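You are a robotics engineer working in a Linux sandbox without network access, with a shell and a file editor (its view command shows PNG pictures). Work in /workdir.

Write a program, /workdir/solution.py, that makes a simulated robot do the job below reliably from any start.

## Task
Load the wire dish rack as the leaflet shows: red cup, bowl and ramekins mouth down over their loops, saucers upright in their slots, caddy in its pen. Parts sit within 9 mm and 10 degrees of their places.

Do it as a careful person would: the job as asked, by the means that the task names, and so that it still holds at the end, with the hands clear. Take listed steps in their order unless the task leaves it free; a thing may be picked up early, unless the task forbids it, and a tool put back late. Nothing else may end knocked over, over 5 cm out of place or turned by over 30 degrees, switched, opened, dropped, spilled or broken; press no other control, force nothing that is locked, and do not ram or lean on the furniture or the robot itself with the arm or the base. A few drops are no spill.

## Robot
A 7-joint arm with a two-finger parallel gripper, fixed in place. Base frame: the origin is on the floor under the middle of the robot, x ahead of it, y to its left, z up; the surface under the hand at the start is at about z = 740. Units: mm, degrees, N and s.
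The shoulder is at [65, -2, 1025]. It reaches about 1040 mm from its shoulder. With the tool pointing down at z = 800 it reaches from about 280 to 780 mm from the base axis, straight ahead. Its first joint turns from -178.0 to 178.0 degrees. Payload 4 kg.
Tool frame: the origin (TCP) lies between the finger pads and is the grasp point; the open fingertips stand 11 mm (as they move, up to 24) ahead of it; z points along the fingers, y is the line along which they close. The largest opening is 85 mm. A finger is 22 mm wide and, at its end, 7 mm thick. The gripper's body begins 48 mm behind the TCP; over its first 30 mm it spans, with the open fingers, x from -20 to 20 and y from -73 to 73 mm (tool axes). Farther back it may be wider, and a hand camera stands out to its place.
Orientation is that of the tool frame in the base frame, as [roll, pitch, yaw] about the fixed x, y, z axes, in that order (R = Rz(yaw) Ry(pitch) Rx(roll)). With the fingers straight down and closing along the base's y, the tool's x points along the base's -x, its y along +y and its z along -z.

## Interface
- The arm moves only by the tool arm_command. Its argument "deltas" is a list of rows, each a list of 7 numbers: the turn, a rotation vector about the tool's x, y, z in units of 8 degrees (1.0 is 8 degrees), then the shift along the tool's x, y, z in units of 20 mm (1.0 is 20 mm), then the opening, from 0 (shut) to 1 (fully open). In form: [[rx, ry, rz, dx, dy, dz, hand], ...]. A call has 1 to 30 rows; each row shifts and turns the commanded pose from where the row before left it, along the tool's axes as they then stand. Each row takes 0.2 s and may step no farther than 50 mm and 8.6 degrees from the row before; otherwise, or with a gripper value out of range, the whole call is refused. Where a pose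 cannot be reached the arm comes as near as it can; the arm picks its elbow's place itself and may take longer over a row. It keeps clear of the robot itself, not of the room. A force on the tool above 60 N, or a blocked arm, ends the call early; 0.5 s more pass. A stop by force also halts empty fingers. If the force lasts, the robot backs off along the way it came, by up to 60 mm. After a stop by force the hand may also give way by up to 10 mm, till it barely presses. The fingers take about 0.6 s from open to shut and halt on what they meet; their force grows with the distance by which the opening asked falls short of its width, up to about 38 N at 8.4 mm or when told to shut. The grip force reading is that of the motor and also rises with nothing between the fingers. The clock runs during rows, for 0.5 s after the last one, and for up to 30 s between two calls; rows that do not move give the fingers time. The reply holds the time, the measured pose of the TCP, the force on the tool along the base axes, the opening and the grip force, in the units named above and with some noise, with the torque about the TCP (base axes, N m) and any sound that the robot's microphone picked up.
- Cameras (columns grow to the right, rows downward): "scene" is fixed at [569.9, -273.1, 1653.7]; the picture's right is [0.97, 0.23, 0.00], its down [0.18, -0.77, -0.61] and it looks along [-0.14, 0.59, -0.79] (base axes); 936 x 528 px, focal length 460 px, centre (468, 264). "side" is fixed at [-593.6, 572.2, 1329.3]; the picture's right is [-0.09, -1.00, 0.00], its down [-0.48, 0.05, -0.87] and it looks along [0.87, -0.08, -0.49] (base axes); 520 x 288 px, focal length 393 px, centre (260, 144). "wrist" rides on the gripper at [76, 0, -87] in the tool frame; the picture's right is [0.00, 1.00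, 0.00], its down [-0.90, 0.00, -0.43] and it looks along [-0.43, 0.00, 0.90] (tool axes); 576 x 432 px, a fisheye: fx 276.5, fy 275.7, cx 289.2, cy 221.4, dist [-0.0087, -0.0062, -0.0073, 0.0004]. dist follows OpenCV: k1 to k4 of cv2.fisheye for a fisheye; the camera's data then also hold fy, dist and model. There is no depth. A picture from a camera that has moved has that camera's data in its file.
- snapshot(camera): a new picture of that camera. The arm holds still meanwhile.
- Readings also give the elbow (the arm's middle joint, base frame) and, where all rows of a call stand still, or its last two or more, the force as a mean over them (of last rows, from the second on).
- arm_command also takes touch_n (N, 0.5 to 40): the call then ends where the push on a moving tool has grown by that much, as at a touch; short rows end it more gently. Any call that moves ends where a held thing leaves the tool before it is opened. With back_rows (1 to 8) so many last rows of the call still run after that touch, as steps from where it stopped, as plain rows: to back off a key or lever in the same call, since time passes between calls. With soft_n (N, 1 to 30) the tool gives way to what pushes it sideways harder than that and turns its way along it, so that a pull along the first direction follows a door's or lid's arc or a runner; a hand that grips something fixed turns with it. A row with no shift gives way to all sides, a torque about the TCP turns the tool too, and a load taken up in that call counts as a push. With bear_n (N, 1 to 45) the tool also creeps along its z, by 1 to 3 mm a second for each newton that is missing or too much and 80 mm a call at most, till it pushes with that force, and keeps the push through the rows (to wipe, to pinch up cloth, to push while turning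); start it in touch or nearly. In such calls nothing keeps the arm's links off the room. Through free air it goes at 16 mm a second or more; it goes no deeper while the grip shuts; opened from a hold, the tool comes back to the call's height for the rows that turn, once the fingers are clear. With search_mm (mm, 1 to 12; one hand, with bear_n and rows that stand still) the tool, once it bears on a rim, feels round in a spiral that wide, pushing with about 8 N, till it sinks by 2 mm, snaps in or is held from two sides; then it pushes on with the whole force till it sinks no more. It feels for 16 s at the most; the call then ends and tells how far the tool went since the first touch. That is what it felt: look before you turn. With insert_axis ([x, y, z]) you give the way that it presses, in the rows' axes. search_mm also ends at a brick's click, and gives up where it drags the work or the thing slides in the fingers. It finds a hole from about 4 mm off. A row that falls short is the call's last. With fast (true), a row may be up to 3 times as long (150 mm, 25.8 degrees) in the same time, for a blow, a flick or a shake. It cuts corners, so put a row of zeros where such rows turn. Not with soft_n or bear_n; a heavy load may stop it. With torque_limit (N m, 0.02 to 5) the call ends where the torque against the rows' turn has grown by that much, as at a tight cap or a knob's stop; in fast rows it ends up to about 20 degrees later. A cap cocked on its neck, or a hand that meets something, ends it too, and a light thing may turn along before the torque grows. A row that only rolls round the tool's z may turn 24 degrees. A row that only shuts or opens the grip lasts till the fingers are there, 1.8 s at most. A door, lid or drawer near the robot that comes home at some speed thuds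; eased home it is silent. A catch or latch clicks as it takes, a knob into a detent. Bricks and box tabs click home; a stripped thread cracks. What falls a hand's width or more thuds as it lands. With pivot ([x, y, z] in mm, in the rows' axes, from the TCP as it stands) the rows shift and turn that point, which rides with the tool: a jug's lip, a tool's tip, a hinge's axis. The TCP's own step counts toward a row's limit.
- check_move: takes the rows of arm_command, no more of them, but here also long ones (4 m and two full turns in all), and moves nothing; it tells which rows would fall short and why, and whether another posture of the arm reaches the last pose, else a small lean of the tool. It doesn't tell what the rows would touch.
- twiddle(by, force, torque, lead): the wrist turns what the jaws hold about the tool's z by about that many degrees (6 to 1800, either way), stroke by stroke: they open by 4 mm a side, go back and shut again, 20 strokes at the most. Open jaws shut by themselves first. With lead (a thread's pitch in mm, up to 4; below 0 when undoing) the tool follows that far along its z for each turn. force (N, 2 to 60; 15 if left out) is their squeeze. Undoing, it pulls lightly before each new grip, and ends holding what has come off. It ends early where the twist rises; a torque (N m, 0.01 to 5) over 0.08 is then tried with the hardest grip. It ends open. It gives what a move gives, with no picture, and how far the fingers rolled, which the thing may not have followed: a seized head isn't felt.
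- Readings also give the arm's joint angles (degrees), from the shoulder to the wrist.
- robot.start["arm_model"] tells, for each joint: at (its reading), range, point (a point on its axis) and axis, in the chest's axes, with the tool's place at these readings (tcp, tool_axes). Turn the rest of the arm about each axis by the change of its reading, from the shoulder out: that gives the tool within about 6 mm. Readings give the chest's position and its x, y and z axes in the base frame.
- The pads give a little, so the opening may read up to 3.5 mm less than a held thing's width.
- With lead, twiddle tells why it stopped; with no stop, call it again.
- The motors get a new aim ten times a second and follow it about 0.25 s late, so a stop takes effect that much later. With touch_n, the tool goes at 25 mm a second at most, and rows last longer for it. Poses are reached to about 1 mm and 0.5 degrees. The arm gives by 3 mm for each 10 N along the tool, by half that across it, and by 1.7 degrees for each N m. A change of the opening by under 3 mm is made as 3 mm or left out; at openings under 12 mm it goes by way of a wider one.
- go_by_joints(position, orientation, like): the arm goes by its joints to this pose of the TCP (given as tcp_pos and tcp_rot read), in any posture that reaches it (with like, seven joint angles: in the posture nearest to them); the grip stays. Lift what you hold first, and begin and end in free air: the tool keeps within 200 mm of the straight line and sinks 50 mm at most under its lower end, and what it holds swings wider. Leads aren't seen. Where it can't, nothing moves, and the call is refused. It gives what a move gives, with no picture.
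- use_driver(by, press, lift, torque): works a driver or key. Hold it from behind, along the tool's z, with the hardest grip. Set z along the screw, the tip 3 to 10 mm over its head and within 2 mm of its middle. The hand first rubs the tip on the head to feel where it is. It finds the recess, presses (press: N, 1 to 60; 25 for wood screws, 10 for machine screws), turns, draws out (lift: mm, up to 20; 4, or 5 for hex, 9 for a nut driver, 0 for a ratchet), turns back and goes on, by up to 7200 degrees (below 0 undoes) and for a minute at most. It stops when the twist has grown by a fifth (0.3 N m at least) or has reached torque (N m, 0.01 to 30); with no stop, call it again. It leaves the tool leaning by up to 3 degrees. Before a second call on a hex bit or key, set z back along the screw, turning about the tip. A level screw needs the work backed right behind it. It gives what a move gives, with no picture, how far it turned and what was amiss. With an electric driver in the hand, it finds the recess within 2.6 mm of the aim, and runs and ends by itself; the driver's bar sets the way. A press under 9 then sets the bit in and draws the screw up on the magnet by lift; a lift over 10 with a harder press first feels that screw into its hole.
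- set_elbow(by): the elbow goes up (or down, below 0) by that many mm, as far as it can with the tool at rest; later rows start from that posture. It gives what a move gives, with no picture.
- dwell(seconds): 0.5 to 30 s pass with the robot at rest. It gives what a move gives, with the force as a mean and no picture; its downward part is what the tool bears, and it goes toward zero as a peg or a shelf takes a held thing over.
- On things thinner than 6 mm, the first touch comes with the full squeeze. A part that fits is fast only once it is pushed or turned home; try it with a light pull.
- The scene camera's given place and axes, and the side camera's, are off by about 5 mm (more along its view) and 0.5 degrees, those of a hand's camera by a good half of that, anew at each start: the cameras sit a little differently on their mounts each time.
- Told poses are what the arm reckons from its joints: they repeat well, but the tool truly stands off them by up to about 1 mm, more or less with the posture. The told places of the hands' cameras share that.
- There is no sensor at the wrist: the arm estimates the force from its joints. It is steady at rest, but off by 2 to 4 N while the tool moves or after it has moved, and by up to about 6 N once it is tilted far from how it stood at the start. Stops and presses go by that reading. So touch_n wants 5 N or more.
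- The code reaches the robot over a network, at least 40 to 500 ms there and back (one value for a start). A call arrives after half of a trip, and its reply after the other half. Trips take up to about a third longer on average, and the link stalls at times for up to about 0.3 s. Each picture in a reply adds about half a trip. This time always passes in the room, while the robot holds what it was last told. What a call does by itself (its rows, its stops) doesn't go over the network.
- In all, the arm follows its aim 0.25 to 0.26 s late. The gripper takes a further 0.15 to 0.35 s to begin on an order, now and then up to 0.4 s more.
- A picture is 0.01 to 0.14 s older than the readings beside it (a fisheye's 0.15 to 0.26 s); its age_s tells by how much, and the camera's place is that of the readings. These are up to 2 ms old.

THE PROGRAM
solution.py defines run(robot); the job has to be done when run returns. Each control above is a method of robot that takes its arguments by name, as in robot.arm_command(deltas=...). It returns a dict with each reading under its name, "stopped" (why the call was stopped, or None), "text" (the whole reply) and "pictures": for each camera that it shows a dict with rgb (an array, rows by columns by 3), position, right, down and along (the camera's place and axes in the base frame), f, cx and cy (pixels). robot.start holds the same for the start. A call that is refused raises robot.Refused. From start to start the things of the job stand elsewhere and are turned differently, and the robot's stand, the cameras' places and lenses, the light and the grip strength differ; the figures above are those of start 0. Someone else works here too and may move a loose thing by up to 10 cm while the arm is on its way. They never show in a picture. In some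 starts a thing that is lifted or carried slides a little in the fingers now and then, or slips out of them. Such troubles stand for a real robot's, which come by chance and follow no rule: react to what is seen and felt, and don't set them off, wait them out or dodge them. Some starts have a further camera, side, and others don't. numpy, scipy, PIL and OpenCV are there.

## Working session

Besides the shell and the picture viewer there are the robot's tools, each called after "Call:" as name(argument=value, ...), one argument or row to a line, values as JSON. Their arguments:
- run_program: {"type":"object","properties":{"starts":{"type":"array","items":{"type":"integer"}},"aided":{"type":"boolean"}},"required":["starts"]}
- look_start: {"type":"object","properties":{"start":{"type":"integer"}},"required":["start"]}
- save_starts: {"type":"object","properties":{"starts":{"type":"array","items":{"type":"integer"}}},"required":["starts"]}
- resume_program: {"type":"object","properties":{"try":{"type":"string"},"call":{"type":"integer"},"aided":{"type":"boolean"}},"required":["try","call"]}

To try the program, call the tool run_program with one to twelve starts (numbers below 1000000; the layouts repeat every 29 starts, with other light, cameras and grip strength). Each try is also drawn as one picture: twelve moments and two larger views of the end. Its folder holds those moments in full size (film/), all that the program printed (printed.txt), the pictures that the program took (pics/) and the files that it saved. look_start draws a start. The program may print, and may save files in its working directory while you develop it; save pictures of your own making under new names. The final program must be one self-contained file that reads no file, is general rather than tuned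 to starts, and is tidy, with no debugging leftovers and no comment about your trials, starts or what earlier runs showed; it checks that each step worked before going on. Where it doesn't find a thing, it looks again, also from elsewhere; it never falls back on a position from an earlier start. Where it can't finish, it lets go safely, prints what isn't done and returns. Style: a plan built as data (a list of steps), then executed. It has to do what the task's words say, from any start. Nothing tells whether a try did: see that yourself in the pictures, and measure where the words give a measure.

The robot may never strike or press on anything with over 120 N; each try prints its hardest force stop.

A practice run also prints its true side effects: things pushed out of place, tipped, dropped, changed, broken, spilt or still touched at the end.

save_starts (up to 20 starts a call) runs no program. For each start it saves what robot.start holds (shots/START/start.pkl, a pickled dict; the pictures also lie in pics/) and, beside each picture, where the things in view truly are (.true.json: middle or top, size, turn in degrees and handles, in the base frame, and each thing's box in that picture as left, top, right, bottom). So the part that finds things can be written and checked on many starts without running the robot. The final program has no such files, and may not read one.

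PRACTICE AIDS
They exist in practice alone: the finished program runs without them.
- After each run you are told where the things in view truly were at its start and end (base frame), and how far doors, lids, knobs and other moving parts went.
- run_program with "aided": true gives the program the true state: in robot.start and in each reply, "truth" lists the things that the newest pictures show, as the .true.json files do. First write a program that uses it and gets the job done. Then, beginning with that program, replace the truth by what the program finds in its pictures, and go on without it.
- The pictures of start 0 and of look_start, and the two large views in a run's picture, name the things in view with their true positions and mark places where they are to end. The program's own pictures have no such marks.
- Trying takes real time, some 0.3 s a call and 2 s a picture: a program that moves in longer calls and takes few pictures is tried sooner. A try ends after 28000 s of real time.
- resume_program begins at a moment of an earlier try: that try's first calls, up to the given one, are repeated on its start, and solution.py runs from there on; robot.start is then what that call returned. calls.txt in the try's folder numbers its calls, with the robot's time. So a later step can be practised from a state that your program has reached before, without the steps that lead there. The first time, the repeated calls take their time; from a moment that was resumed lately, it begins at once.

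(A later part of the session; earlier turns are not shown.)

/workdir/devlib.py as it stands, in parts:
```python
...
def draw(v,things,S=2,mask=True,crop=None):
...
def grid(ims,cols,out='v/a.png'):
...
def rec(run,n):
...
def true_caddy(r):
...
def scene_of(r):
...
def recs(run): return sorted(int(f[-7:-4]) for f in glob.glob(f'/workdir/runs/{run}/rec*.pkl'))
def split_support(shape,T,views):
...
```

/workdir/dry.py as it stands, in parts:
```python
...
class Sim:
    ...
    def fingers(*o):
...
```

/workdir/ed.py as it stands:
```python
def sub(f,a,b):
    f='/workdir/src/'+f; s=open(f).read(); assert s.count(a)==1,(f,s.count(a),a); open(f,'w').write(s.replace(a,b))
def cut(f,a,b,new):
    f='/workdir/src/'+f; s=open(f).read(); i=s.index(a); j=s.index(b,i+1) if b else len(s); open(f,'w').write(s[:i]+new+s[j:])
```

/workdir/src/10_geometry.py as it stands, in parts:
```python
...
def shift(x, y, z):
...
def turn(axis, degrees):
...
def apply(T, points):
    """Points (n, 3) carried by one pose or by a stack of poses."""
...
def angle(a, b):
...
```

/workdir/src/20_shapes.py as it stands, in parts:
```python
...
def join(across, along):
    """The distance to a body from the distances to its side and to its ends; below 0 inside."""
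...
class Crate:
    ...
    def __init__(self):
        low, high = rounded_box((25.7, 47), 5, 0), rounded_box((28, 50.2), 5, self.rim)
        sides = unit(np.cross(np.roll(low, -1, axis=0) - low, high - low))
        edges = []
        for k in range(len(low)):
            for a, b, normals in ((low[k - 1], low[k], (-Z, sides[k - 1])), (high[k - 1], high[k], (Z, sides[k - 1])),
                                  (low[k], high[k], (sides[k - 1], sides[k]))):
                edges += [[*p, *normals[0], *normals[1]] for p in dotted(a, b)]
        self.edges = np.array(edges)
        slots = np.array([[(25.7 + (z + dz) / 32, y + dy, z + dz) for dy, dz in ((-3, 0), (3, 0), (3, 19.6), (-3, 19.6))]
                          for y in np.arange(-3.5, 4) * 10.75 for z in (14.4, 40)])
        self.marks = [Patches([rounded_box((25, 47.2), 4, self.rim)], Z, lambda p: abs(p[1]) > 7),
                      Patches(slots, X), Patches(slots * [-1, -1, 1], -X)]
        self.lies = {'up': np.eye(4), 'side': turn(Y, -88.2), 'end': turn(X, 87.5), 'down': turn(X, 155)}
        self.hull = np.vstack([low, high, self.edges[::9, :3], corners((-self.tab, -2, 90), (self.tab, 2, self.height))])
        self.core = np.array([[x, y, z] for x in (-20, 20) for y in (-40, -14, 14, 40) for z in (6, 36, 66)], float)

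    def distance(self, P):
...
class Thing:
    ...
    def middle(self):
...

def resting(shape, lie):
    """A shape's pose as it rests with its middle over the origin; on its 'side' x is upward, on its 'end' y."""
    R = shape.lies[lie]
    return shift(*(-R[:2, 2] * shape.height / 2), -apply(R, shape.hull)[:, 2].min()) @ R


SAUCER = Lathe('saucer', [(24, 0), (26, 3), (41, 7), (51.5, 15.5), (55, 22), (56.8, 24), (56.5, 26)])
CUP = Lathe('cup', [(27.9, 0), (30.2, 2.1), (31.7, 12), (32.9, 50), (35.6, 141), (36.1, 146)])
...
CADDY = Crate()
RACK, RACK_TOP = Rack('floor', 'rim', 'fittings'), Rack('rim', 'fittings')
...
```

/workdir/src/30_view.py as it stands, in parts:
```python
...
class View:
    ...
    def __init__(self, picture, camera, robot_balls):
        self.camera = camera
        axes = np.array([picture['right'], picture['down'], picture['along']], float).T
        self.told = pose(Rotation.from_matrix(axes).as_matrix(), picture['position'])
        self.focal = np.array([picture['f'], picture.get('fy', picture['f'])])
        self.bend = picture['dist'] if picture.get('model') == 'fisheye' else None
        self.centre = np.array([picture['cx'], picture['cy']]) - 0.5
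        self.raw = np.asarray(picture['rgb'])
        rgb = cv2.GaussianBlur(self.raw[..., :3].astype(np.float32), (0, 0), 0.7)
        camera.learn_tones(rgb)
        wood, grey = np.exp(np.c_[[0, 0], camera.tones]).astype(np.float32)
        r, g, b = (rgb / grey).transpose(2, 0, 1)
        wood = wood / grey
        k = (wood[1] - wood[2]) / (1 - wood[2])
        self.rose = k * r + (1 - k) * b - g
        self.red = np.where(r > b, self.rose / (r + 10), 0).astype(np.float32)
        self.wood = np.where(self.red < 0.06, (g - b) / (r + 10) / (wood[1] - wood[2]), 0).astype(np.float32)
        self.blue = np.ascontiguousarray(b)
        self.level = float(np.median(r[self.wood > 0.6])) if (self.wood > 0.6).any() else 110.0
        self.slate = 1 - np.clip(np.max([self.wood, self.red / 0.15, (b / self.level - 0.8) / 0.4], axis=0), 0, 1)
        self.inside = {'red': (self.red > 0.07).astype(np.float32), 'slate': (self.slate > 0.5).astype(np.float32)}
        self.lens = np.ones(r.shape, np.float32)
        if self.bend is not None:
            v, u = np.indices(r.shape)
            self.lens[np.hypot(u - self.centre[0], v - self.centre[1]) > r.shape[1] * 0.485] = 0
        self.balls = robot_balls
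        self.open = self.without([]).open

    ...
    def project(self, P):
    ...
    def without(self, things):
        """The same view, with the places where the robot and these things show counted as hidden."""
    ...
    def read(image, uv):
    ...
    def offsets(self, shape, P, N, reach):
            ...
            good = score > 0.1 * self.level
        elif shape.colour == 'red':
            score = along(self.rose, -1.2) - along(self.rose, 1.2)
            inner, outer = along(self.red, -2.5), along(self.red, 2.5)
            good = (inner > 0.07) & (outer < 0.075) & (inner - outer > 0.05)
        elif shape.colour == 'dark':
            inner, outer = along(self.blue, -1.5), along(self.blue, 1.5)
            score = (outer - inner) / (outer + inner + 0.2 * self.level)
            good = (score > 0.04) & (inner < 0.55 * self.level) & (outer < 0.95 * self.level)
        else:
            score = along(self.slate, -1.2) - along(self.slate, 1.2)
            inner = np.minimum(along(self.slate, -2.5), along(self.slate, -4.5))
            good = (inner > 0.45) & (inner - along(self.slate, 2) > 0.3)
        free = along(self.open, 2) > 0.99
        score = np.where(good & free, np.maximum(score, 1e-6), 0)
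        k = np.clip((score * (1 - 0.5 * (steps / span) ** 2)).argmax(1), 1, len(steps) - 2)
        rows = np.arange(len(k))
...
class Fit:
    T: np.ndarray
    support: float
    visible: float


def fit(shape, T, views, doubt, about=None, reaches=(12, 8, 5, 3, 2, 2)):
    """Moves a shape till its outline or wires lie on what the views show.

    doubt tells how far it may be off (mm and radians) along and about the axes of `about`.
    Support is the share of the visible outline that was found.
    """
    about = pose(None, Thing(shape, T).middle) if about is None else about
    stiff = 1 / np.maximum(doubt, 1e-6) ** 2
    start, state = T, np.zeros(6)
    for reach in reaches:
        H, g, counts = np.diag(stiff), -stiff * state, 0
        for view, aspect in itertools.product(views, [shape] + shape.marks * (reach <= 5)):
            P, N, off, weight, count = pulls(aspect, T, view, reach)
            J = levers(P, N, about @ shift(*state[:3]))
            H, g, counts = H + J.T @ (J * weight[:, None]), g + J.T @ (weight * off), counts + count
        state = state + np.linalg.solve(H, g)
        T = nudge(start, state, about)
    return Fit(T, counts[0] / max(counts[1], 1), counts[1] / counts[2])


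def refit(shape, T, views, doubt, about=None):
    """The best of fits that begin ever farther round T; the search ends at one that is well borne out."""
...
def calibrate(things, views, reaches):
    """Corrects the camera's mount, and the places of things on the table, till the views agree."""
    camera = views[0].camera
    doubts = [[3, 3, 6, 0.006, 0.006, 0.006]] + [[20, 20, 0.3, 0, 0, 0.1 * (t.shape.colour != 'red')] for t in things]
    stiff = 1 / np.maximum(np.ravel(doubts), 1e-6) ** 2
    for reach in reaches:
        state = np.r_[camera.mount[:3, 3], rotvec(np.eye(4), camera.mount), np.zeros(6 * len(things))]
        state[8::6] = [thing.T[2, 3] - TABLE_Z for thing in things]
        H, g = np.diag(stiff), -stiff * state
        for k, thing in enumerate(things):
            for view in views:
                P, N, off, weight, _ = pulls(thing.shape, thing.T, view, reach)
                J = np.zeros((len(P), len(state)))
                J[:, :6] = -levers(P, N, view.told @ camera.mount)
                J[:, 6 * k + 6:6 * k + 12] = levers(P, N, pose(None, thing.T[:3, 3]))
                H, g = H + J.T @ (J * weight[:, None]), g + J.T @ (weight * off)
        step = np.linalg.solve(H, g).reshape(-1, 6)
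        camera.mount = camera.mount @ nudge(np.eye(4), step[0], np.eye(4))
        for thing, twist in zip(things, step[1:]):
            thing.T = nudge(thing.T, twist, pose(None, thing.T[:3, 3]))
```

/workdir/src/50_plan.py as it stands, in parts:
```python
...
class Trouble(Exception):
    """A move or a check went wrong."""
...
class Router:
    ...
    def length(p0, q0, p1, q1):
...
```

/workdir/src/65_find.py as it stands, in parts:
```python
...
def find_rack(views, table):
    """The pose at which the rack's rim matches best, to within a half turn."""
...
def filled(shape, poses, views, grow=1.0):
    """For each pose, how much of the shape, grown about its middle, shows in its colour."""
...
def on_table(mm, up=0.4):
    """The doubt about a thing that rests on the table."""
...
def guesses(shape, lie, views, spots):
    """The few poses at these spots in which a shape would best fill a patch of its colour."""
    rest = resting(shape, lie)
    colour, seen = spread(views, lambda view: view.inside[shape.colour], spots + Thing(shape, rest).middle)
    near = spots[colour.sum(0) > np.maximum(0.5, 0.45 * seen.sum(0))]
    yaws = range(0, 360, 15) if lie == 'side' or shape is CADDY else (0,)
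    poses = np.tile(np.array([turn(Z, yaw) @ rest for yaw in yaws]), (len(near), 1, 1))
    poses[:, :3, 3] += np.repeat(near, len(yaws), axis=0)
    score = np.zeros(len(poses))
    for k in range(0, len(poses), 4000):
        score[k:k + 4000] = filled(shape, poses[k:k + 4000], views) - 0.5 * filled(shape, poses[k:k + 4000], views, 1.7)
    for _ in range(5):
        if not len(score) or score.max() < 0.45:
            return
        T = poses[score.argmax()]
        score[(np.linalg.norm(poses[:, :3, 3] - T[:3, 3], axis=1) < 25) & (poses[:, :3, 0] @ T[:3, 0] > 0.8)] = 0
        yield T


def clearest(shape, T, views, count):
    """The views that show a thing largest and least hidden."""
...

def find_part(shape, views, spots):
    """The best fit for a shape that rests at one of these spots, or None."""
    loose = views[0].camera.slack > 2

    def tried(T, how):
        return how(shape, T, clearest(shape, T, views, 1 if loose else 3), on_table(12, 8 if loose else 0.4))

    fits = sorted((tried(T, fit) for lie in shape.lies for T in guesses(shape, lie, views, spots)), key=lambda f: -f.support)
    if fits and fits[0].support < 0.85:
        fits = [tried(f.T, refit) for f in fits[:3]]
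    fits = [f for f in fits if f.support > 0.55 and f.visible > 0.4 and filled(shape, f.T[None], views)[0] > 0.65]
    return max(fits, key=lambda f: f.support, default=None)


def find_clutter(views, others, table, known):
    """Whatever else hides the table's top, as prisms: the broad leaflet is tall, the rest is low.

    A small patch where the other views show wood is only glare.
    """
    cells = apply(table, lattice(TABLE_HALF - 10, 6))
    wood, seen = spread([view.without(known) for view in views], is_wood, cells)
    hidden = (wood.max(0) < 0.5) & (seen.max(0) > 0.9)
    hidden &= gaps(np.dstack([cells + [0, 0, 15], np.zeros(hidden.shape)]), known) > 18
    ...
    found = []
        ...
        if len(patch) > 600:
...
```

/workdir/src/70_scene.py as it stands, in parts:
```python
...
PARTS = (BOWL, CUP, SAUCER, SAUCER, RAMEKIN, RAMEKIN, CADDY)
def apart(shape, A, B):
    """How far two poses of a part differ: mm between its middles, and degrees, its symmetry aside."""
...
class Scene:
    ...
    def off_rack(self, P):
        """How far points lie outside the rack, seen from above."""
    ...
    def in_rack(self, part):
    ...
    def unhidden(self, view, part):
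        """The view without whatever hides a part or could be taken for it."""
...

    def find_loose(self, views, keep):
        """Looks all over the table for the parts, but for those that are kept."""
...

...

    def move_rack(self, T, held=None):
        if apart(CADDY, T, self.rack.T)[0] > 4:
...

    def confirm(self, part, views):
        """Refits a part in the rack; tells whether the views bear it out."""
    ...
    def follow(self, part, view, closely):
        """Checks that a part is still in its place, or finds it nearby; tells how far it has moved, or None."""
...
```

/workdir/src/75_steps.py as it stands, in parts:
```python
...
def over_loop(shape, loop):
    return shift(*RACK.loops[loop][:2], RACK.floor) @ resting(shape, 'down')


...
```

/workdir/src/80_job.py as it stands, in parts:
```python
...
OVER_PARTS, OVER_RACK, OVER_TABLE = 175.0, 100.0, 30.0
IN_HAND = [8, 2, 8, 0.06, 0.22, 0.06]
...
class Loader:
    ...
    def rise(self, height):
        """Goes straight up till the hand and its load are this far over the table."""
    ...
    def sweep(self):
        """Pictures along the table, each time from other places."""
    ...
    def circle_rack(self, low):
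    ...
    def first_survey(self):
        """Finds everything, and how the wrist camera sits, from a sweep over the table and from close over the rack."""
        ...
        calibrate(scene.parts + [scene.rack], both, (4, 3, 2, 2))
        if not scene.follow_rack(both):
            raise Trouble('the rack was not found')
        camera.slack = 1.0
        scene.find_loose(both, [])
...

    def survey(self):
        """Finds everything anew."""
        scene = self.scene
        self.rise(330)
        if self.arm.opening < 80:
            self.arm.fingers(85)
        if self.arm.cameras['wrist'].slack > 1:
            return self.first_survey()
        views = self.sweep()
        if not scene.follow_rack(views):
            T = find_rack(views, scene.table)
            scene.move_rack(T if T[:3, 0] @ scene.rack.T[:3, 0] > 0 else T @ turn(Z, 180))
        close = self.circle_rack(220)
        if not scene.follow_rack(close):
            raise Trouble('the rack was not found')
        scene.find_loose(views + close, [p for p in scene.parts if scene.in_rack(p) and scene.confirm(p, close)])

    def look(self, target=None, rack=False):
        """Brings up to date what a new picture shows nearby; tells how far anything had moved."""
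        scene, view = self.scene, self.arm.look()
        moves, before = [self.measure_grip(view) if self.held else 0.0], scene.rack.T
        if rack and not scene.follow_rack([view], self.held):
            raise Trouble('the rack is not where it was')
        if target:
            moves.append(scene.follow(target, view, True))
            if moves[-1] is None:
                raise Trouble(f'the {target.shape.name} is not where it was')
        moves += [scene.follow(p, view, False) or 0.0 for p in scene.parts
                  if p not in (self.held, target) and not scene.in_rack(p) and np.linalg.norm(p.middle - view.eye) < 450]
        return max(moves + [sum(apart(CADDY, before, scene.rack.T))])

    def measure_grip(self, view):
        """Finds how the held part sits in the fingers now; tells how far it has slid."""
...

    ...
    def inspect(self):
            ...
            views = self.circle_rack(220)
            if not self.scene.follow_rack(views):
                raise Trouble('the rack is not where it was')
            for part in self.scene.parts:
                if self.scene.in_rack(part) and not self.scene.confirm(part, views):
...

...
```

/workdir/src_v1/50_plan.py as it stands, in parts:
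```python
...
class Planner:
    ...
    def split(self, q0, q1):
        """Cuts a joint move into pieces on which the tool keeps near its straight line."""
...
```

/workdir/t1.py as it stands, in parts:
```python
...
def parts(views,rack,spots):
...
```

```bash
cd /workdir; rm -rf src_v2; cp -r src src_v2; cat > e1.py <<'E'
from ed import *
# fits: merit, marks-only support
sub('30_view.py','''    support: float
    visible: float
''','''    support: float
    visible: float
    merit: float
''')
sub('30_view.py','''    Support is the share of the visible outline that was found.
''','''    Support is the share of the visible outline, or of the marks alone, that was found; merit also grows with their length.
''')
sub('30_view.py','''        H, g, counts = np.diag(stiff), -stiff * state, 0
''','''        H, g, counts = np.diag(stiff), -stiff * state, np.zeros((2, 3))
''')
sub('30_view.py','''            H, g, counts = H + J.T @ (J * weight[:, None]), g + J.T @ (weight * off), counts + count
''','''            H, g = H + J.T @ (J * weight[:, None]), g + J.T @ (weight * off)
            counts[int(aspect is not shape)] += count
''')
sub('30_view.py','''    return Fit(T, counts[0] / max(counts[1], 1), counts[1] / counts[2])
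''','''    found, seen, whole = counts.sum(0)
    support = max(found / max(seen, 1), counts[1, 0] / max(counts[1, 1], 100))
    return Fit(T, support, seen / max(whole, 1), support * seen ** 0.15)
''')
# resting by turn
cut('20_shapes.py','def resting','SAUCER = ','''def resting(shape, lie):
    """A shape's pose as it rests, turned as given, with its middle over the origin."""
    return shift(*(-lie[:2, 2] * shape.height / 2), -apply(lie, shape.hull)[:, 2].min()) @ lie


''')
sub('75_steps.py',"resting(shape, 'down')","resting(shape, shape.lies['down'])")
sub('65_find.py',"yaws = range(0, 360, 15) if lie == 'side' or shape is CADDY else (0,)","yaws = range(0, 360, 15) if abs(lie[2, 2]) < 0.99 or shape is CADDY else (0,)")
cut('65_find.py','def find_part','def find_clutter','''def find_part(shape, views, spots, askew=False):
    """The best fit for a shape that rests at one of these spots, or None; with askew it may lean any way."""
    loose = views[0].camera.slack > 2
    doubt = [10, 10, 10, 0.25, 0.25, 0.25] if askew else on_table(12, 8 if loose else 0.4)
    lies = [turn(Y, -tilt) for tilt in range(0, 181, 30)] if askew else shape.lies.values()

    def tried(T, how):
        return how(shape, T, clearest(shape, T, views, 1 if loose else 3), doubt)

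    fits = sorted((tried(T, fit) for lie in lies for T in guesses(shape, lie, views, spots)), key=lambda f: -f.merit)
    if fits and fits[0].support < 0.85:
        fits = [tried(f.T, refit) for f in fits[:3]]
    fits = [f for f in fits if f.support > 0.55 and f.visible > 0.4 and filled(shape, f.T[None], views)[0] > 0.65]
    return max(fits, key=lambda f: f.merit, default=None)


''')
cut('70_scene.py','    def find_loose','    def move_rack','''    def find_loose(self, views, keep, askew=False):
        """Looks all over the table for the parts, but for those that are kept; with askew, in the rack too."""
        self.parts, wanted = list(keep), list(PARTS)
        for part in keep:
            wanted.remove(part.shape)
        spots = self.spots(-10, 8)
        inside = self.off_rack(spots) < 10
        anywhere = np.vstack([spots[~inside]] + [spots[inside] + z * Z for z in (RACK.floor, 40, 70)])
        for shape in wanted:
            masked = [view.without(self.parts) for view in views]
            found = find_part(shape, [view.without([self.rack]) for view in masked] if shape is CADDY else masked, spots[~inside])
            if askew and (not found or found.support < 0.78):
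                other = find_part(shape, masked, anywhere, askew)
                if other and (not found or other.merit > 1.15 * found.merit):
                    found = other
            if found:
                self.parts.append(Thing(shape, found.T))

    def fit_rack(self, T, views):
        doubt = [8, 8, 0.3, 0, 0, 0.04]
        top = fit(RACK_TOP, T, views, doubt, reaches=(8, 5, 3))
        whole = fit(RACK, top.T, views, doubt, reaches=(3, 2, 2))
        return Fit(whole.T, min(top.support, whole.support), top.visible, top.merit)

    def follow_rack(self, views, held=None):
        """Refits the rack or finds it anew, and moves what it holds along with it."""
        views = [view.without(self.parts) for view in views]
        found = self.fit_rack(self.rack.T, views)
        if found.visible < 0.12:
            return
        if found.support < 0.7:
            T = find_rack(views, self.table)
            other = self.fit_rack(T if T[:3, 0] @ self.rack.T[:3, 0] > 0 else T @ turn(Z, 180), views)
            found = other if other.support > found.support + 0.15 else found
        if found.support < 0.5:
            raise Trouble('the rack is not where it was')
        self.move_rack(found.T, held)

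''')
sub('80_job.py','''        if not scene.follow_rack(both):
            raise Trouble('the rack was not found')
''','''        scene.follow_rack(both)
''')
cut('80_job.py','    def survey(self)','    def measure_grip','''    def survey(self):
        """Finds everything anew."""
        scene, first = self.scene, self.arm.cameras['wrist'].slack > 1
        self.rise(330 if first else OVER_PARTS + 40)
        if self.arm.opening < 80:
            self.arm.fingers(85)
        if first:
            return self.first_survey()
        views = self.sweep()
        scene.follow_rack(views)
        close = self.circle_rack(220)
        scene.follow_rack(close)
        scene.find_loose(views + close, [p for p in scene.parts if scene.in_rack(p) and scene.confirm(p, close)], askew=True)

    def look(self, target=None, rack=False):
        """Brings up to date what a new picture shows nearby; tells how far anything had moved."""
        scene, view = self.scene, self.arm.look()
        moves, before = [self.measure_grip(view) if self.held else 0.0], scene.rack.T
        if rack:
            scene.follow_rack([view], self.held)
        if target:
            moves.append(scene.follow(target, view, True))
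            if moves[-1] is None:
                raise Trouble(f'the {target.shape.name} is not where it was')
        moves += [scene.follow(p, view, False) or 0.0 for p in scene.parts
                  if p not in (self.held, target) and not scene.in_rack(p) and np.linalg.norm(p.middle - view.eye) < 450]
        return max(moves + [sum(apart(CADDY, before, scene.rack.T))])

''')
sub('80_job.py','''            if not self.scene.follow_rack(views):
                raise Trouble('the rack is not where it was')
''','''            self.scene.follow_rack(views)
''')
E
python e1.py; cat > t17.py <<'E'
from devlib import *
import time
for run,a,b in (('009_start15',312,328),('009_start9',79,92),('008_start5',405,440),('008_start12',113,135),('009_start0',176,193),('009_start27',277,294)):
    R=[rec(run,n) for n in recs(run) if a<=n<=b][:7]; s=scene_of(R[-1]); views=[r['view'] for r in R]; t=time.time()
    s.follow_rack(views[-3:])
    s.find_loose(views,[] if len(sys.argv)>1 else [p for p in s.parts if s.in_rack(p) and s.confirm(p,views[-3:])],True)
    tr={(t['name'],tuple(t['centre'])):t for r in R for t in r['truth']}.values(); out=[]
    for p in s.parts:
        c=[t for t in tr if t['name'].endswith(p.shape.name)]
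        if not c: out.append(f'{p.shape.name} FALSE'); continue
        t_=min(c,key=lambda t:np.linalg.norm(p.middle-t['centre'])); out.append(f"{p.shape.name} {np.linalg.norm(p.middle-t_['centre']):.1f} {angle(p.T[:3,2],Z):.0f}/{t_.get('tilt')}")
    print(run,[r['n'] for r in R],'%.0fs'%(time.time()-t),len(s.parts),' | '.join(out))
E
python t17.py; python t17.py forget
```

```text
009_start15 [316, 318, 320, 322, 324, 326, 328] 3s 7 saucer 1.3 86/86 | bowl 1.5 180/180 | cup 1.1 180/180 | saucer 1.5 86/86 | ramekin 0.9 179/180 | caddy 1.7 1/0 | ramekin 1.2 53/56
009_start9 [80, 82, 84, 86, 88, 90, 92] 16s 7 saucer 1.9 87/86 | saucer 0.9 85/86 | bowl 1.2 0/0 | cup 0.5 0/0 | ramekin 1.8 0/0 | ramekin 0.7 0/0 | caddy 1.8 0/0
008_start5 [405, 407, 410, 412, 415, 417, 419] 8s 6 saucer 0.9 86/86 | saucer 6.1 84/86 | caddy 1.1 1/0 | ramekin 3.3 177/176 | bowl 2.7 163/163 | ramekin 6.3 0/0
008_start12 [113, 115, 117, 119, 121, 123, 125] 19s 6 saucer 1.0 86/86 | saucer 1.4 87/86 | bowl 1.0 0/0 | cup 1.0 0/0 | ramekin 1.5 0/0 | ramekin 0.9 0/0
009_start0 [180, 182, 184, 186, 188, 190, 192] 2s 7 cup 1.9 180/180 | saucer 2.8 88/87 | saucer 2.6 88/88 | caddy 2.2 1/0 | bowl 2.9 68/67 | ramekin 1.1 0/0 | ramekin 1.0 0/0
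009_start27 [283, 285, 287, 289, 291, 293] 1s 7 bowl 1.0 180/180 | cup 0.8 180/180 | saucer 1.4 88/88 | saucer 0.8 87/86 | caddy 0.6 1/0 | ramekin 1.0 180/180 | ramekin 0.5 85/85
009_start15 [316, 318, 320, 322, 324, 326, 328] 47s 7 bowl 2.1 180/180 | cup 1.2 180/180 | saucer 1.5 87/86 | saucer 1.2 86/86 | ramekin 1.2 53/56 | ramekin 1.0 179/180 | caddy 2.4 4/0
009_start9 [80, 82, 84, 86, 88, 90, 92] 27s 7 bowl 1.2 0/0 | cup 0.5 0/0 | saucer 1.6 87/86 | saucer 1.3 84/86 | ramekin 1.8 0/0 | ramekin 0.7 0/0 | caddy 1.8 0/0
008_start5 [405, 407, 410, 412, 415, 417, 419] 32s 3 bowl 2.3 163/163 | ramekin 6.3 0/0 | ramekin 360.1 176/0
008_start12 [113, 115, 117, 119, 121, 123, 125] 31s 6 bowl 1.0 0/0 | cup 1.0 0/0 | saucer 1.0 86/86 | saucer 0.9 86/86 | ramekin 1.5 0/0 | ramekin 0.9 0/0
009_start0 [180, 182, 184, 186, 188, 190, 192] 39s 6 bowl 3.0 68/67 | cup 1.8 180/180 | saucer 2.3 88/88 | saucer 2.8 88/87 | ramekin 1.1 0/0 | ramekin 1.0 0/0
009_start27 [283, 285, 287, 289, 291, 293] 38s 6 bowl 0.9 180/180 | cup 0.6 180/180 | saucer 2.0 88/88 | saucer 1.5 83/86 | ramekin 1.0 180/180 | ramekin 0.5 85/85
```

```bash
cd /workdir; cat > t18.py <<'E'
from devlib import *
ims=[]
for run,a,b in (('008_start12',113,135),('009_start0',176,193),('009_start27',277,294)):
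    R=[rec(run,n) for n in recs(run) if a<=n<=b][:7]; s=scene_of(R[-1]); views=[r['view'] for r in R]
    tr=[t for r in R for t in r['truth'] if 'caddy' in t['name']][0]; print(run,tr)
    parts=[p for p in s.parts if p.shape is not CADDY]
    masked=[v.without(parts) for v in views]
    spots=s.spots(-10,8); spots=spots[np.linalg.norm(spots[:,:2]-tr['centre'][:2],axis=1)<60]
    z=12 if run[2]=='9' else 0
    for name,lie in CADDY.lies.items():
      for vs,tag in ((masked,'free'),([v.without([s.rack]) for v in masked],'rackmasked'))[:1+(z==0)]:
        for T in list(guesses(CADDY,lie,vs,spots+z*Z))[:2]:
            c=clearest(CADDY,T,vs,3); f=refit(CADDY,T,c,on_table(12))
            print('  ',tag,name,Thing(CADDY,T).middle,Thing(CADDY,f.T).middle,'sup %.2f vis %.2f'%(f.support,f.visible),len(c),split_support(CADDY,f.T,c),'filled %.2f'%filled(CADDY,f.T[None],vs)[0])
    if z==0: ims=[draw(v.without([s.rack]),[],1) for v in masked[1:]]
grid(ims,3)
E
python t18.py
```

```text
008_start12 {'name': 'spoon caddy', 'centre': [506.0, 54.0, 767.0], 'size': [56.0, 100.0, 98.0], 'yaw': -176.0, 'tilt': 88, 'foot_top_z': [738.0, 797.0]}
   free up [524.  60. 789.] [523.26  60.01 788.97] sup 0.19 vis 1.00 3 ['144/535', '24/318', '0/0', '0/0'] filled 0.82
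   free up [524.  60. 789.] [523.26  60.01 788.97] sup 0.19 vis 1.00 3 ['144/535', '24/318', '0/0', '0/0'] filled 0.82
   rackmasked up [524.  20. 789.] [525.14  22.58 789.21] sup 0.38 vis 0.41 3 ['115/218', '21/134', '0/0', '0/0'] filled 0.81
   rackmasked up [524.  20. 789.] [525.14  22.58 789.21] sup 0.38 vis 0.41 3 ['115/218', '21/134', '0/0', '0/0'] filled 0.81
   free side [516.    44.   767.23] [516.71  44.27 767.11] sup 0.15 vis 0.98 3 ['117/490', '43/212', '87/960', '0/0'] filled 0.73
   free side [516.    68.   767.23] [514.15  68.05 767.27] sup 0.12 vis 1.00 3 ['67/525', '0/34', '118/960', '0/0'] filled 0.80
   rackmasked side [516.    44.   767.23] [506.98  52.47 767.18] sup 0.32 vis 0.75 2 ['165/249', '0/0', '72/494', '0/0'] filled 0.63
   rackmasked side [540.    20.   767.23] [538.44  13.7  767.26] sup 0.45 vis 0.33 3 ['19/219', '0/0', '122/268', '0/0'] filled 0.68
   free end [508.    44.   789.09] [494.22  44.37 789.14] sup 0.22 vis 0.97 3 ['125/501', '5/76', '65/344', '0/0'] filled 0.83
   free end [524.    20.   789.09] [522.13  19.27 789.11] sup 0.18 vis 0.99 3 ['120/514', '17/156', '0/0', '100/640'] filled 0.77
   rackmasked end [508.    28.   789.09] [506.02  24.94 789.02] sup 0.36 vis 0.46 3 ['45/204', '0/0', '6/39', '128/320'] filled 0.58
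   rackmasked end [532.    20.   789.09] [529.96  18.38 789.08] sup 0.20 vis 0.35 3 ['39/186', '0/0', '0/0', '0/0'] filled 0.79
   free down [524.    44.   785.25] [523.53  43.88 785.24] sup 0.28 vis 0.99 3 ['148/523', '0/0', '0/0', '0/0'] filled 0.75
   free down [508.    60.   785.25] [508.08  60.21 785.22] sup 0.12 vis 0.96 3 ['85/484', '0/0', '0/0', '52/640'] filled 0.75
   rackmasked down [508.    12.   785.25] [507.47  12.77 785.21] sup 0.29 vis 0.30 3 ['74/202', '0/0', '3/56', '0/0'] filled 0.81
   rackmasked down [524.    36.   785.25] [522.66  19.72 785.22] sup 0.44 vis 0.47 3 ['149/272', '0/0', '0/0', '0/69'] filled 0.72
009_start0 {'name': 'spoon caddy', 'centre': [493.0, 231.0, 801.0], 'size': [56.0, 100.0, 98.0], 'yaw': 129.0, 'tilt': 0, 'foot_top_z': [752.0, 850.0]}
   free up [496.17 241.42 801.  ] [493.98 230.26 800.94] sup 0.74 vis 0.98 3 ['174/512', '187/308', '302/320', '0/0'] filled 0.96
   free up [496.17 241.42 801.  ] [493.98 230.26 800.94] sup 0.74 vis 0.98 3 ['174/512', '187/308', '0/0', '302/320'] filled 0.96
   free side [530.11 241.42 779.23] [530.01 241.45 779.21] sup 0.25 vis 0.92 3 ['68/452', '0/0', '224/913', '0/0'] filled 0.96
   free side [501.82 224.45 779.23] [501.81 224.32 779.19] sup 0.28 vis 0.97 3 ['78/481', '0/0', '277/960', '0/0'] filled 0.98
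   free end [490.51 213.14 801.09] [489.26 213.35 801.07] sup 0.31 vis 0.91 3 ['64/457', '0/0', '0/0', '101/320'] filled 0.93
   free end [496.17 252.74 801.09] [495.97 240.3  801.08] sup 0.35 vis 0.94 3 ['98/481', '40/61', '61/236', '0/0'] filled 0.92
   free down [501.82 235.76 797.25] [498.75 243.73 797.31] sup 0.48 vis 0.98 3 ['163/511', '0/0', '149/320', '0/0'] filled 0.96
   free down [490.51 235.76 797.25] [489.9  235.21 797.29] sup 0.28 vis 0.91 3 ['96/462', '0/0', '0/0', '80/286'] filled 0.91
009_start27 {'name': 'spoon caddy', 'centre': [680.0, 228.0, 801.0], 'size': [56.0, 100.0, 98.0], 'yaw': 139.0, 'tilt': 0, 'foot_top_z': [752.0, 850.0]}
   free up [694.16 224.45 801.  ] [680.05 227.54 800.67] sup 0.94 vis 0.87 3 ['212/468', '253/295', '525/535', '0/0'] filled 0.99
   free up [694.16 224.45 801.  ] [680.05 227.54 800.67] sup 0.94 vis 0.87 3 ['212/468', '253/295', '0/0', '525/535'] filled 0.99
   free side [677.19 252.74 779.23] [673.59 262.55 779.26] sup 0.42 vis 0.94 2 ['81/300', '0/0', '269/640', '0/0'] filled 0.89
   free side [699.81 230.11 779.23] [674.   231.25 779.26] sup 0.34 vis 0.94 2 ['66/293', '0/0', '219/640', '0/0'] filled 0.92
   free end [677.19 252.74 801.09] [679.48 251.8  801.09] sup 0.39 vis 0.96 2 ['53/332', '0/0', '39/86', '0/0'] filled 0.97
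   free end [671.53 258.39 801.09] [672.27 268.65 801.09] sup 0.41 vis 0.85 2 ['36/282', '0/0', '94/225', '0/0'] filled 0.94
   free down [682.84 235.76 797.25] [679.79 254.73 797.23] sup 0.42 vis 1.00 2 ['90/354', '0/0', '41/97', '0/0'] filled 0.95
   free down [648.9  247.08 797.25] [676.67 246.67 797.27] sup 0.37 vis 0.82 2 ['59/270', '0/0', '0/0', '103/278'] filled 0.96
```

View /workdir/v/a.png

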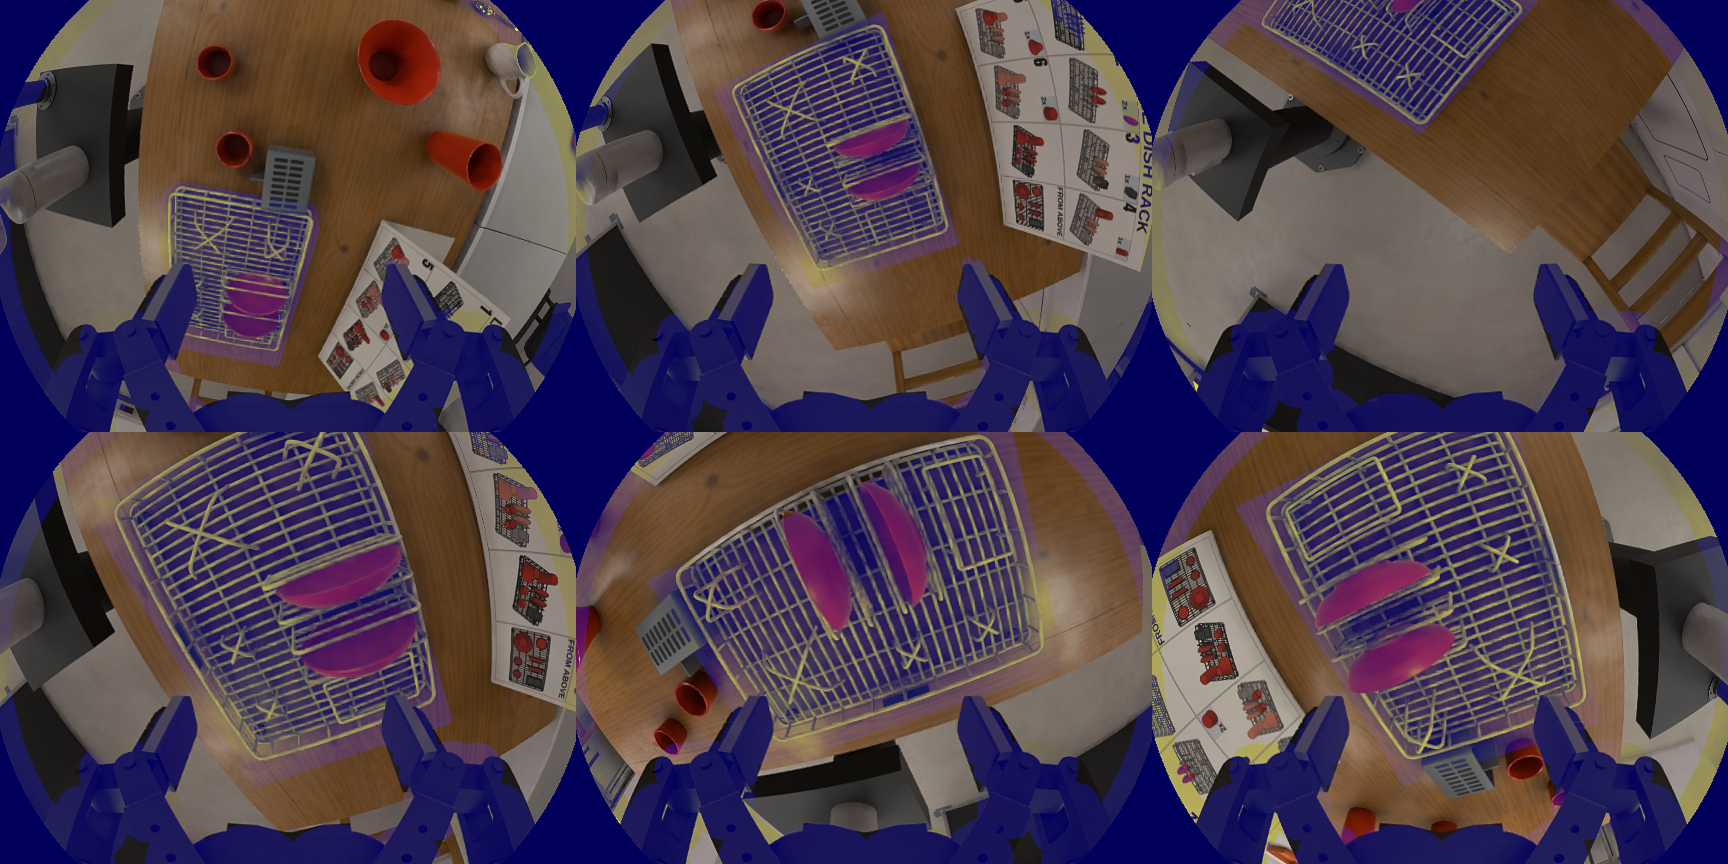

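```bash
cd /workdir; cat > t19.py <<'E'
from devlib import *
run='008_start12'
R=[rec(run,n) for n in recs(run) if 113<=n<=135][:7]; s=scene_of(R[-1]); views=[r['view'] for r in R]
parts=[p for p in s.parts if p.shape is not CADDY]
masked=[v.without(parts+[s.rack]) for v in views]; ims=[]
for yaw in range(0,360,90):
    T=shift(506,54,740)@turn(Z,yaw+4)@resting(CADDY,CADDY.lies['side']); c=clearest(CADDY,T,masked,3); f=refit(CADDY,T,c,on_table(12))
    print(yaw,Thing(CADDY,f.T).middle,'sup %.2f vis %.2f'%(f.support,f.visible),len(c),split_support(CADDY,f.T,c),'filled %.2f'%filled(CADDY,f.T[None],masked)[0],'%.2f'%filled(CADDY,f.T[None],masked,1.7)[0])
    v=c[0]; u=v.project(Thing(CADDY,f.T).middle[None])[0].astype(int)
    ims.append(draw(v,[(CADDY,f.T)]+[(m,f.T) for m in CADDY.marks],4,False,(u[0]-50,u[1]-50,u[0]+50,u[1]+50)))
print(v.level, v.blue[u[1]-5:u[1]+5,u[0]-8:u[0]+8].round().astype(int)[::3])
grid(ims,4)
E
python t19.py
```

```text
0 [506.    53.75 767.58] sup 0.50 vis 0.74 2 ['157/216', '0/0', '211/520', '0/0'] filled 0.62 0.38
90 [506.35  53.9  767.22] sup 0.32 vis 0.86 1 ['87/109', '0/0', '52/320', '0/0'] filled 0.61 0.35
180 [530.1   55.72 767.2 ] sup 0.40 vis 0.70 3 ['177/294', '0/0', '242/743', '0/0'] filled 0.60 0.33
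270 [507.96  43.09 767.23] sup 0.32 vis 0.64 1 ['34/111', '47/106', '42/170', '0/0'] filled 0.70 0.42
95.74982452392578 [[82 60 43 37 36 38 38 39 41 42 44 45 46 53 72 84]
 [94 91 90 90 89 86 83 81 79 76 74 70 69 74 85 88]
 [68 45 39 41 42 44 46 49 52 55 57 60 67 79 86 84]
 [90 84 80 78 75 74 73 70 67 64 61 61 68 80 85 73]]
```

View /workdir/v/a.png

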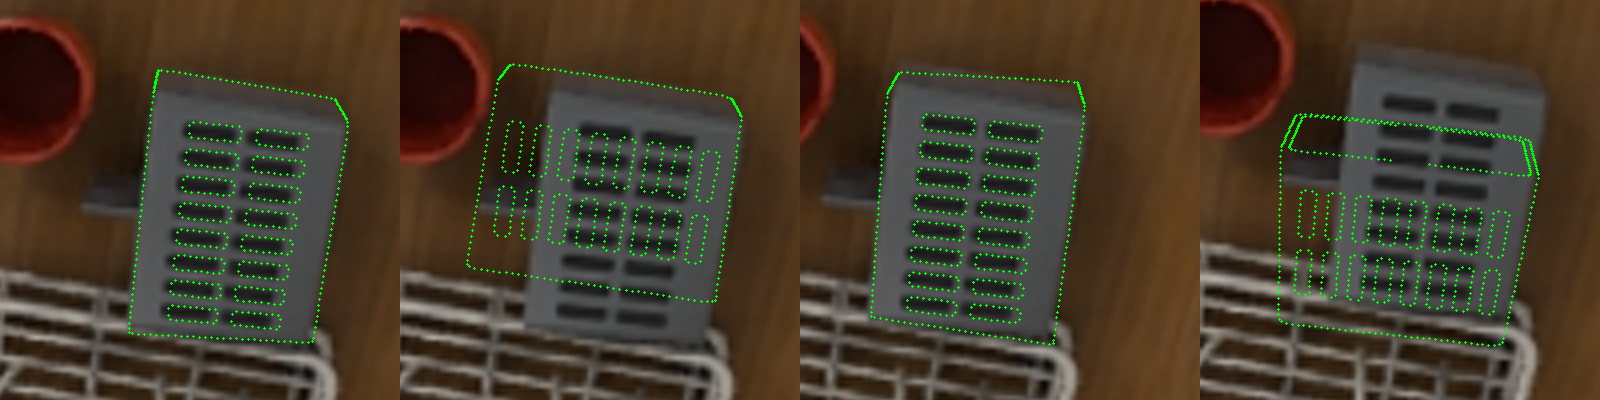

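```bash
cd /workdir; cat > t20.py <<'E'
from devlib import *
import time
out=[];o2=[]
for run in sorted(glob.glob('runs/009*'))+['runs/008_start12']:
    run=run[5:]; N=recs(run); last=rec(run,N[9]); s=scene_of(last)
    R=[rec(run,n) for n in N[:9]] if run[2]=='9' else [rec(run,n) for n in N if 113<=n<=125]
    R=[r for r in R if r['cam']=='wrist']
    for r in R: r['view'].camera.mount=last['mount']
    if run[2]=='8': s=scene_of(R[-1])
    views=[r['view'] for r in R]; tr=[t for r in R for t in r['truth'] if 'caddy' in t['name']][0]
    spots=s.spots(-10,8); spots=spots[s.off_rack(spots)>10]
    f=find_part(CADDY,[v.without([p for p in s.parts if p.shape is not CADDY]+[s.rack]) for v in views],spots)
    out.append('none' if not f else f"{f.support:.2f}/{np.linalg.norm(Thing(CADDY,f.T).middle-tr['centre']):.1f}")
    if run[2]=='9':
      e=[]
      for l in open(f'runs/{run}/log.txt'):
        if ('measure_grip caddy' in l or 'follow caddy' in l or 'confirm caddy' in l) and 'err [' in l:
            n=int(l[1:].split()[0]); r=rec(run,n); s=scene_of(r); c=[p for p in s.parts if p.shape is CADDY][0]
            if not [t for t in r['truth'] if 'caddy' in t['name']] or np.linalg.norm(true_caddy(r)[:3,3]-c.T[:3,3])>20: continue
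            v=s.unhidden(r['view'],c)
            f=refit(CADDY,c.T,[v],IN_HAND,r['T']) if 'measure' in l else refit(CADDY,c.T,[v],on_table(10) if 'follow' in l else [5,5,2,.06,.06,.06])
            if f.visible>.25: e.append((f.support,np.linalg.norm(Thing(CADDY,f.T).middle-Thing(CADDY,true_caddy(r)).middle)))
      e=np.array(e); o2.append(f'{e[:,0].min():.2f}/{e[:,1].max():.1f}')
print(*out); print(*o2)
E
python t20.py
python - <<'E'
from ed import *
sub('30_view.py','(b / self.level - 0.8) / 0.4','(b / self.level - 0.95) / 0.4')
sub('30_view.py','(inner < 0.55 * self.level) & (outer < 0.95 * self.level)','(inner < 0.8 * self.level) & (outer < 1.2 * self.level)')
E
python t20.py
```

```text
0.87/1.8 0.88/1.9 0.86/2.4 0.72/1.4 0.81/2.2 0.93/0.5 0.90/1.5 1.00/0.8 0.93/1.0 0.93/1.0 0.78/0.5 0.85/1.2 none
0.68/2.7 0.75/1.7 0.87/1.9 0.90/1.7 0.85/3.4 0.80/1.2 0.87/1.7 0.74/1.6 0.83/2.0 0.42/2.4 0.67/2.3 0.67/2.6
0.89/1.8 0.88/1.8 0.88/2.5 0.84/1.6 0.89/2.0 0.93/0.5 0.88/1.4 1.00/0.8 0.93/1.0 0.94/1.0 0.87/0.5 0.86/0.9 0.93/22.7
0.86/3.9 0.93/1.7 0.97/3.3 0.97/2.9 0.92/2.0 0.90/3.4 0.89/1.4 0.93/1.6 0.91/3.0 0.78/2.5 0.82/4.8 0.94/2.9
```

```bash
cd /workdir; cat > t21.py <<'E'
from devlib import *
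D={}
for run in sorted(glob.glob('runs/009*')):
    run=run[5:]
    for l in open(f'runs/{run}/log.txt'):
        if ('measure_grip caddy' in l or 'follow caddy' in l or 'confirm caddy' in l) and 'err [' in l:
            n=int(l[1:].split()[0]); r=rec(run,n); s=scene_of(r); c=[p for p in s.parts if p.shape is CADDY][0]
            if not [t for t in r['truth'] if 'caddy' in t['name']] or np.linalg.norm(true_caddy(r)[:3,3]-c.T[:3,3])>20: continue
            v=s.unhidden(r['view'],c)
            f=refit(CADDY,c.T,[v],IN_HAND,r['T']) if 'measure' in l else refit(CADDY,c.T,[v],on_table(10) if 'follow' in l else [5,5,2,.06,.06,.06])
            if f.visible>.25: D.setdefault(l.split()[2],[]).append((f.support,*abs(Thing(CADDY,f.T).middle-Thing(CADDY,true_caddy(r)).middle),angle(f.T[:3,2],Z)))
for k,e in D.items(): e=np.array(e); print(k,len(e),'min sup %.2f'%e[:,0].min(),'mean',e.mean(0),'max',e[:,1:].max(0))
E
python t21.py
python - <<'E'
from ed import *
sub('30_view.py','(inner < 0.8 * self.level) & (outer < 1.2 * self.level)','(inner < 0.55 * self.level) & (outer < 0.95 * self.level)')
E
echo slate only; python t21.py
python - <<'E'
from ed import *
sub('30_view.py','(b / self.level - 0.95) / 0.4','(b / self.level - 0.8) / 0.4')
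E
echo old; python t21.py
```

```text
follow 40 min sup 0.94 mean [0.99 0.66 0.73 0.21 0.  ] max [1.45 2.03 0.72 0.  ]
measure_grip 36 min sup 0.97 mean [0.99 0.45 0.53 0.5  0.48] max [1.49 1.31 1.4  1.26]
confirm 42 min sup 0.78 mean [0.95 0.92 0.77 1.38 1.53] max [2.51 3.2  3.46 4.96]
slate only
follow 40 min sup 0.86 mean [0.98 0.65 0.73 0.22 0.  ] max [1.45 2.03 0.72 0.  ]
measure_grip 36 min sup 0.92 mean [0.97 0.45 0.53 0.46 0.49] max [1.38 1.32 1.4  1.32]
confirm 42 min sup 0.48 mean [0.84 0.9  0.63 1.08 1.9 ] max [6.39 1.97 3.65 7.31]
old
follow 40 min sup 0.83 mean [0.98 0.65 0.74 0.22 0.  ] max [1.48 2.05 0.78 0.  ]
measure_grip 36 min sup 0.92 mean [0.97 0.44 0.53 0.55 0.46] max [1.37 1.19 1.6  1.3 ]
confirm 42 min sup 0.42 mean [0.86 0.83 0.52 1.02 1.96] max [3.14 2.05 2.29 4.07]
```

```bash
cd /workdir; python - <<'E'
from ed import *
sub('30_view.py','(b / self.level - 0.8) / 0.4','(b / self.level - 0.95) / 0.4')
sub('30_view.py','(inner < 0.55 * self.level) & (outer < 0.95 * self.level)','(inner < 0.8 * self.level) & (outer < 1.2 * self.level)')
sub('20_shapes.py',"""for z in (6, 36, 66)], float)""","""for z in (6, 36, 66)]
                             + [[x, 0, z] for x in (-12, 0, 12) for z in (84, 92)], float)""")
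sub('65_find.py',"""    fits = [f for f in fits if f.support > 0.55 and f.visible > 0.4 and filled(shape, f.T[None], views)[0] > 0.65]
    return max(fits, key=lambda f: f.merit, default=None)
""","""    fits = [(f, filled(shape, f.T[None], views)[0]) for f in fits if f.support > 0.55 and f.visible > 0.4]
    return max((pair for pair in fits if pair[1] > 0.65), key=lambda pair: pair[0].merit * pair[1], default=[None])[0]
""")
E
python t20.py | head -1; python t17.py forget; cat > t22.py <<'E'
from devlib import *
rng=np.random.default_rng(0); res=[]
for run in sorted(glob.glob('runs/009*'))[::2]:
    run=run[5:]; L=open(f'runs/{run}/log.txt').read().splitlines()
    ns=[int(b[1:].split()[0]) for a,b in zip(L,L[1:]) if 'measure_grip' in a and 'follow_rack' in b]; o=[]
    for n in (ns[0],ns[0],ns[0],ns[1],ns[2],ns[4]):
        r=rec(run,n); s=scene_of(r); T=s.rack.T.copy(); held=s.parts[r['held']]
        a=rng.uniform(0,6.3); d=rng.uniform(20,100); D=shift(d*np.cos(a),d*np.sin(a),0)
        s.move_rack(D@T@turn(Z,rng.uniform(-10,10)),held)
        try: s.follow_rack([r['view']],held); e=apart(CADDY,s.rack.T,T); o.append(f'{d:.0f}>{e[0]:.0f}')
        except Trouble: o.append(f'{d:.0f}>lost')
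    print(run,*o)
E
python t22.py
```

```text
0.89/1.8 0.88/1.8 0.88/2.5 0.84/1.6 0.88/1.8 0.93/0.5 0.89/1.5 1.00/0.8 0.93/1.0 0.93/0.4 0.88/0.7 0.87/1.0 0.94/2.0
009_start15 [316, 318, 320, 322, 324, 326, 328] 58s 7 bowl 2.1 180/180 | cup 1.2 180/180 | saucer 1.5 87/86 | saucer 1.2 86/86 | ramekin 1.2 53/56 | ramekin 1.0 179/180 | caddy 1.1 3/0
009_start9 [80, 82, 84, 86, 88, 90, 92] 35s 7 bowl 1.2 0/0 | cup 0.5 0/0 | saucer 1.6 87/86 | saucer 1.3 84/86 | ramekin 1.8 0/0 | ramekin 0.7 0/0 | caddy 1.5 0/0
008_start5 [405, 407, 410, 412, 415, 417, 419] 34s 3 bowl 2.3 163/163 | ramekin 6.3 0/0 | ramekin 360.1 176/0
008_start12 [113, 115, 117, 119, 121, 123, 125] 17s 7 bowl 1.0 0/0 | cup 1.0 0/0 | saucer 1.0 86/86 | saucer 0.4 85/86 | ramekin 1.5 0/0 | ramekin 0.9 0/0 | caddy 1.5 88/88
009_start0 [180, 182, 184, 186, 188, 190, 192] 45s 6 bowl 3.0 68/67 | cup 1.8 180/180 | saucer 2.8 88/87 | saucer 2.3 88/88 | ramekin 1.1 0/0 | ramekin 1.0 0/0
009_start27 [283, 285, 287, 289, 291, 293] 45s 7 bowl 0.9 180/180 | cup 0.6 180/180 | saucer 2.0 88/88 | saucer 1.5 83/86 | ramekin 1.0 180/180 | ramekin 0.5 85/85 | caddy 11.4 2/0
009_start0 42>lost 85>lost 78>lost 85>0 23>lost 89>lost
009_start12 54>lost 74>lost 51>lost 75>1 51>5 62>1
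009_start18 91>lost 66>lost 47>lost 38>0 87>126 90>2
009_start23 32>1 38>1 36>1 44>0 95>lost 70>lost
009_start27 96>lost 70>lost 57>lost 62>1 79>lost 29>1
009_start7 97>lost 98>lost 98>lost 58>lost 94>lost 55>1
```

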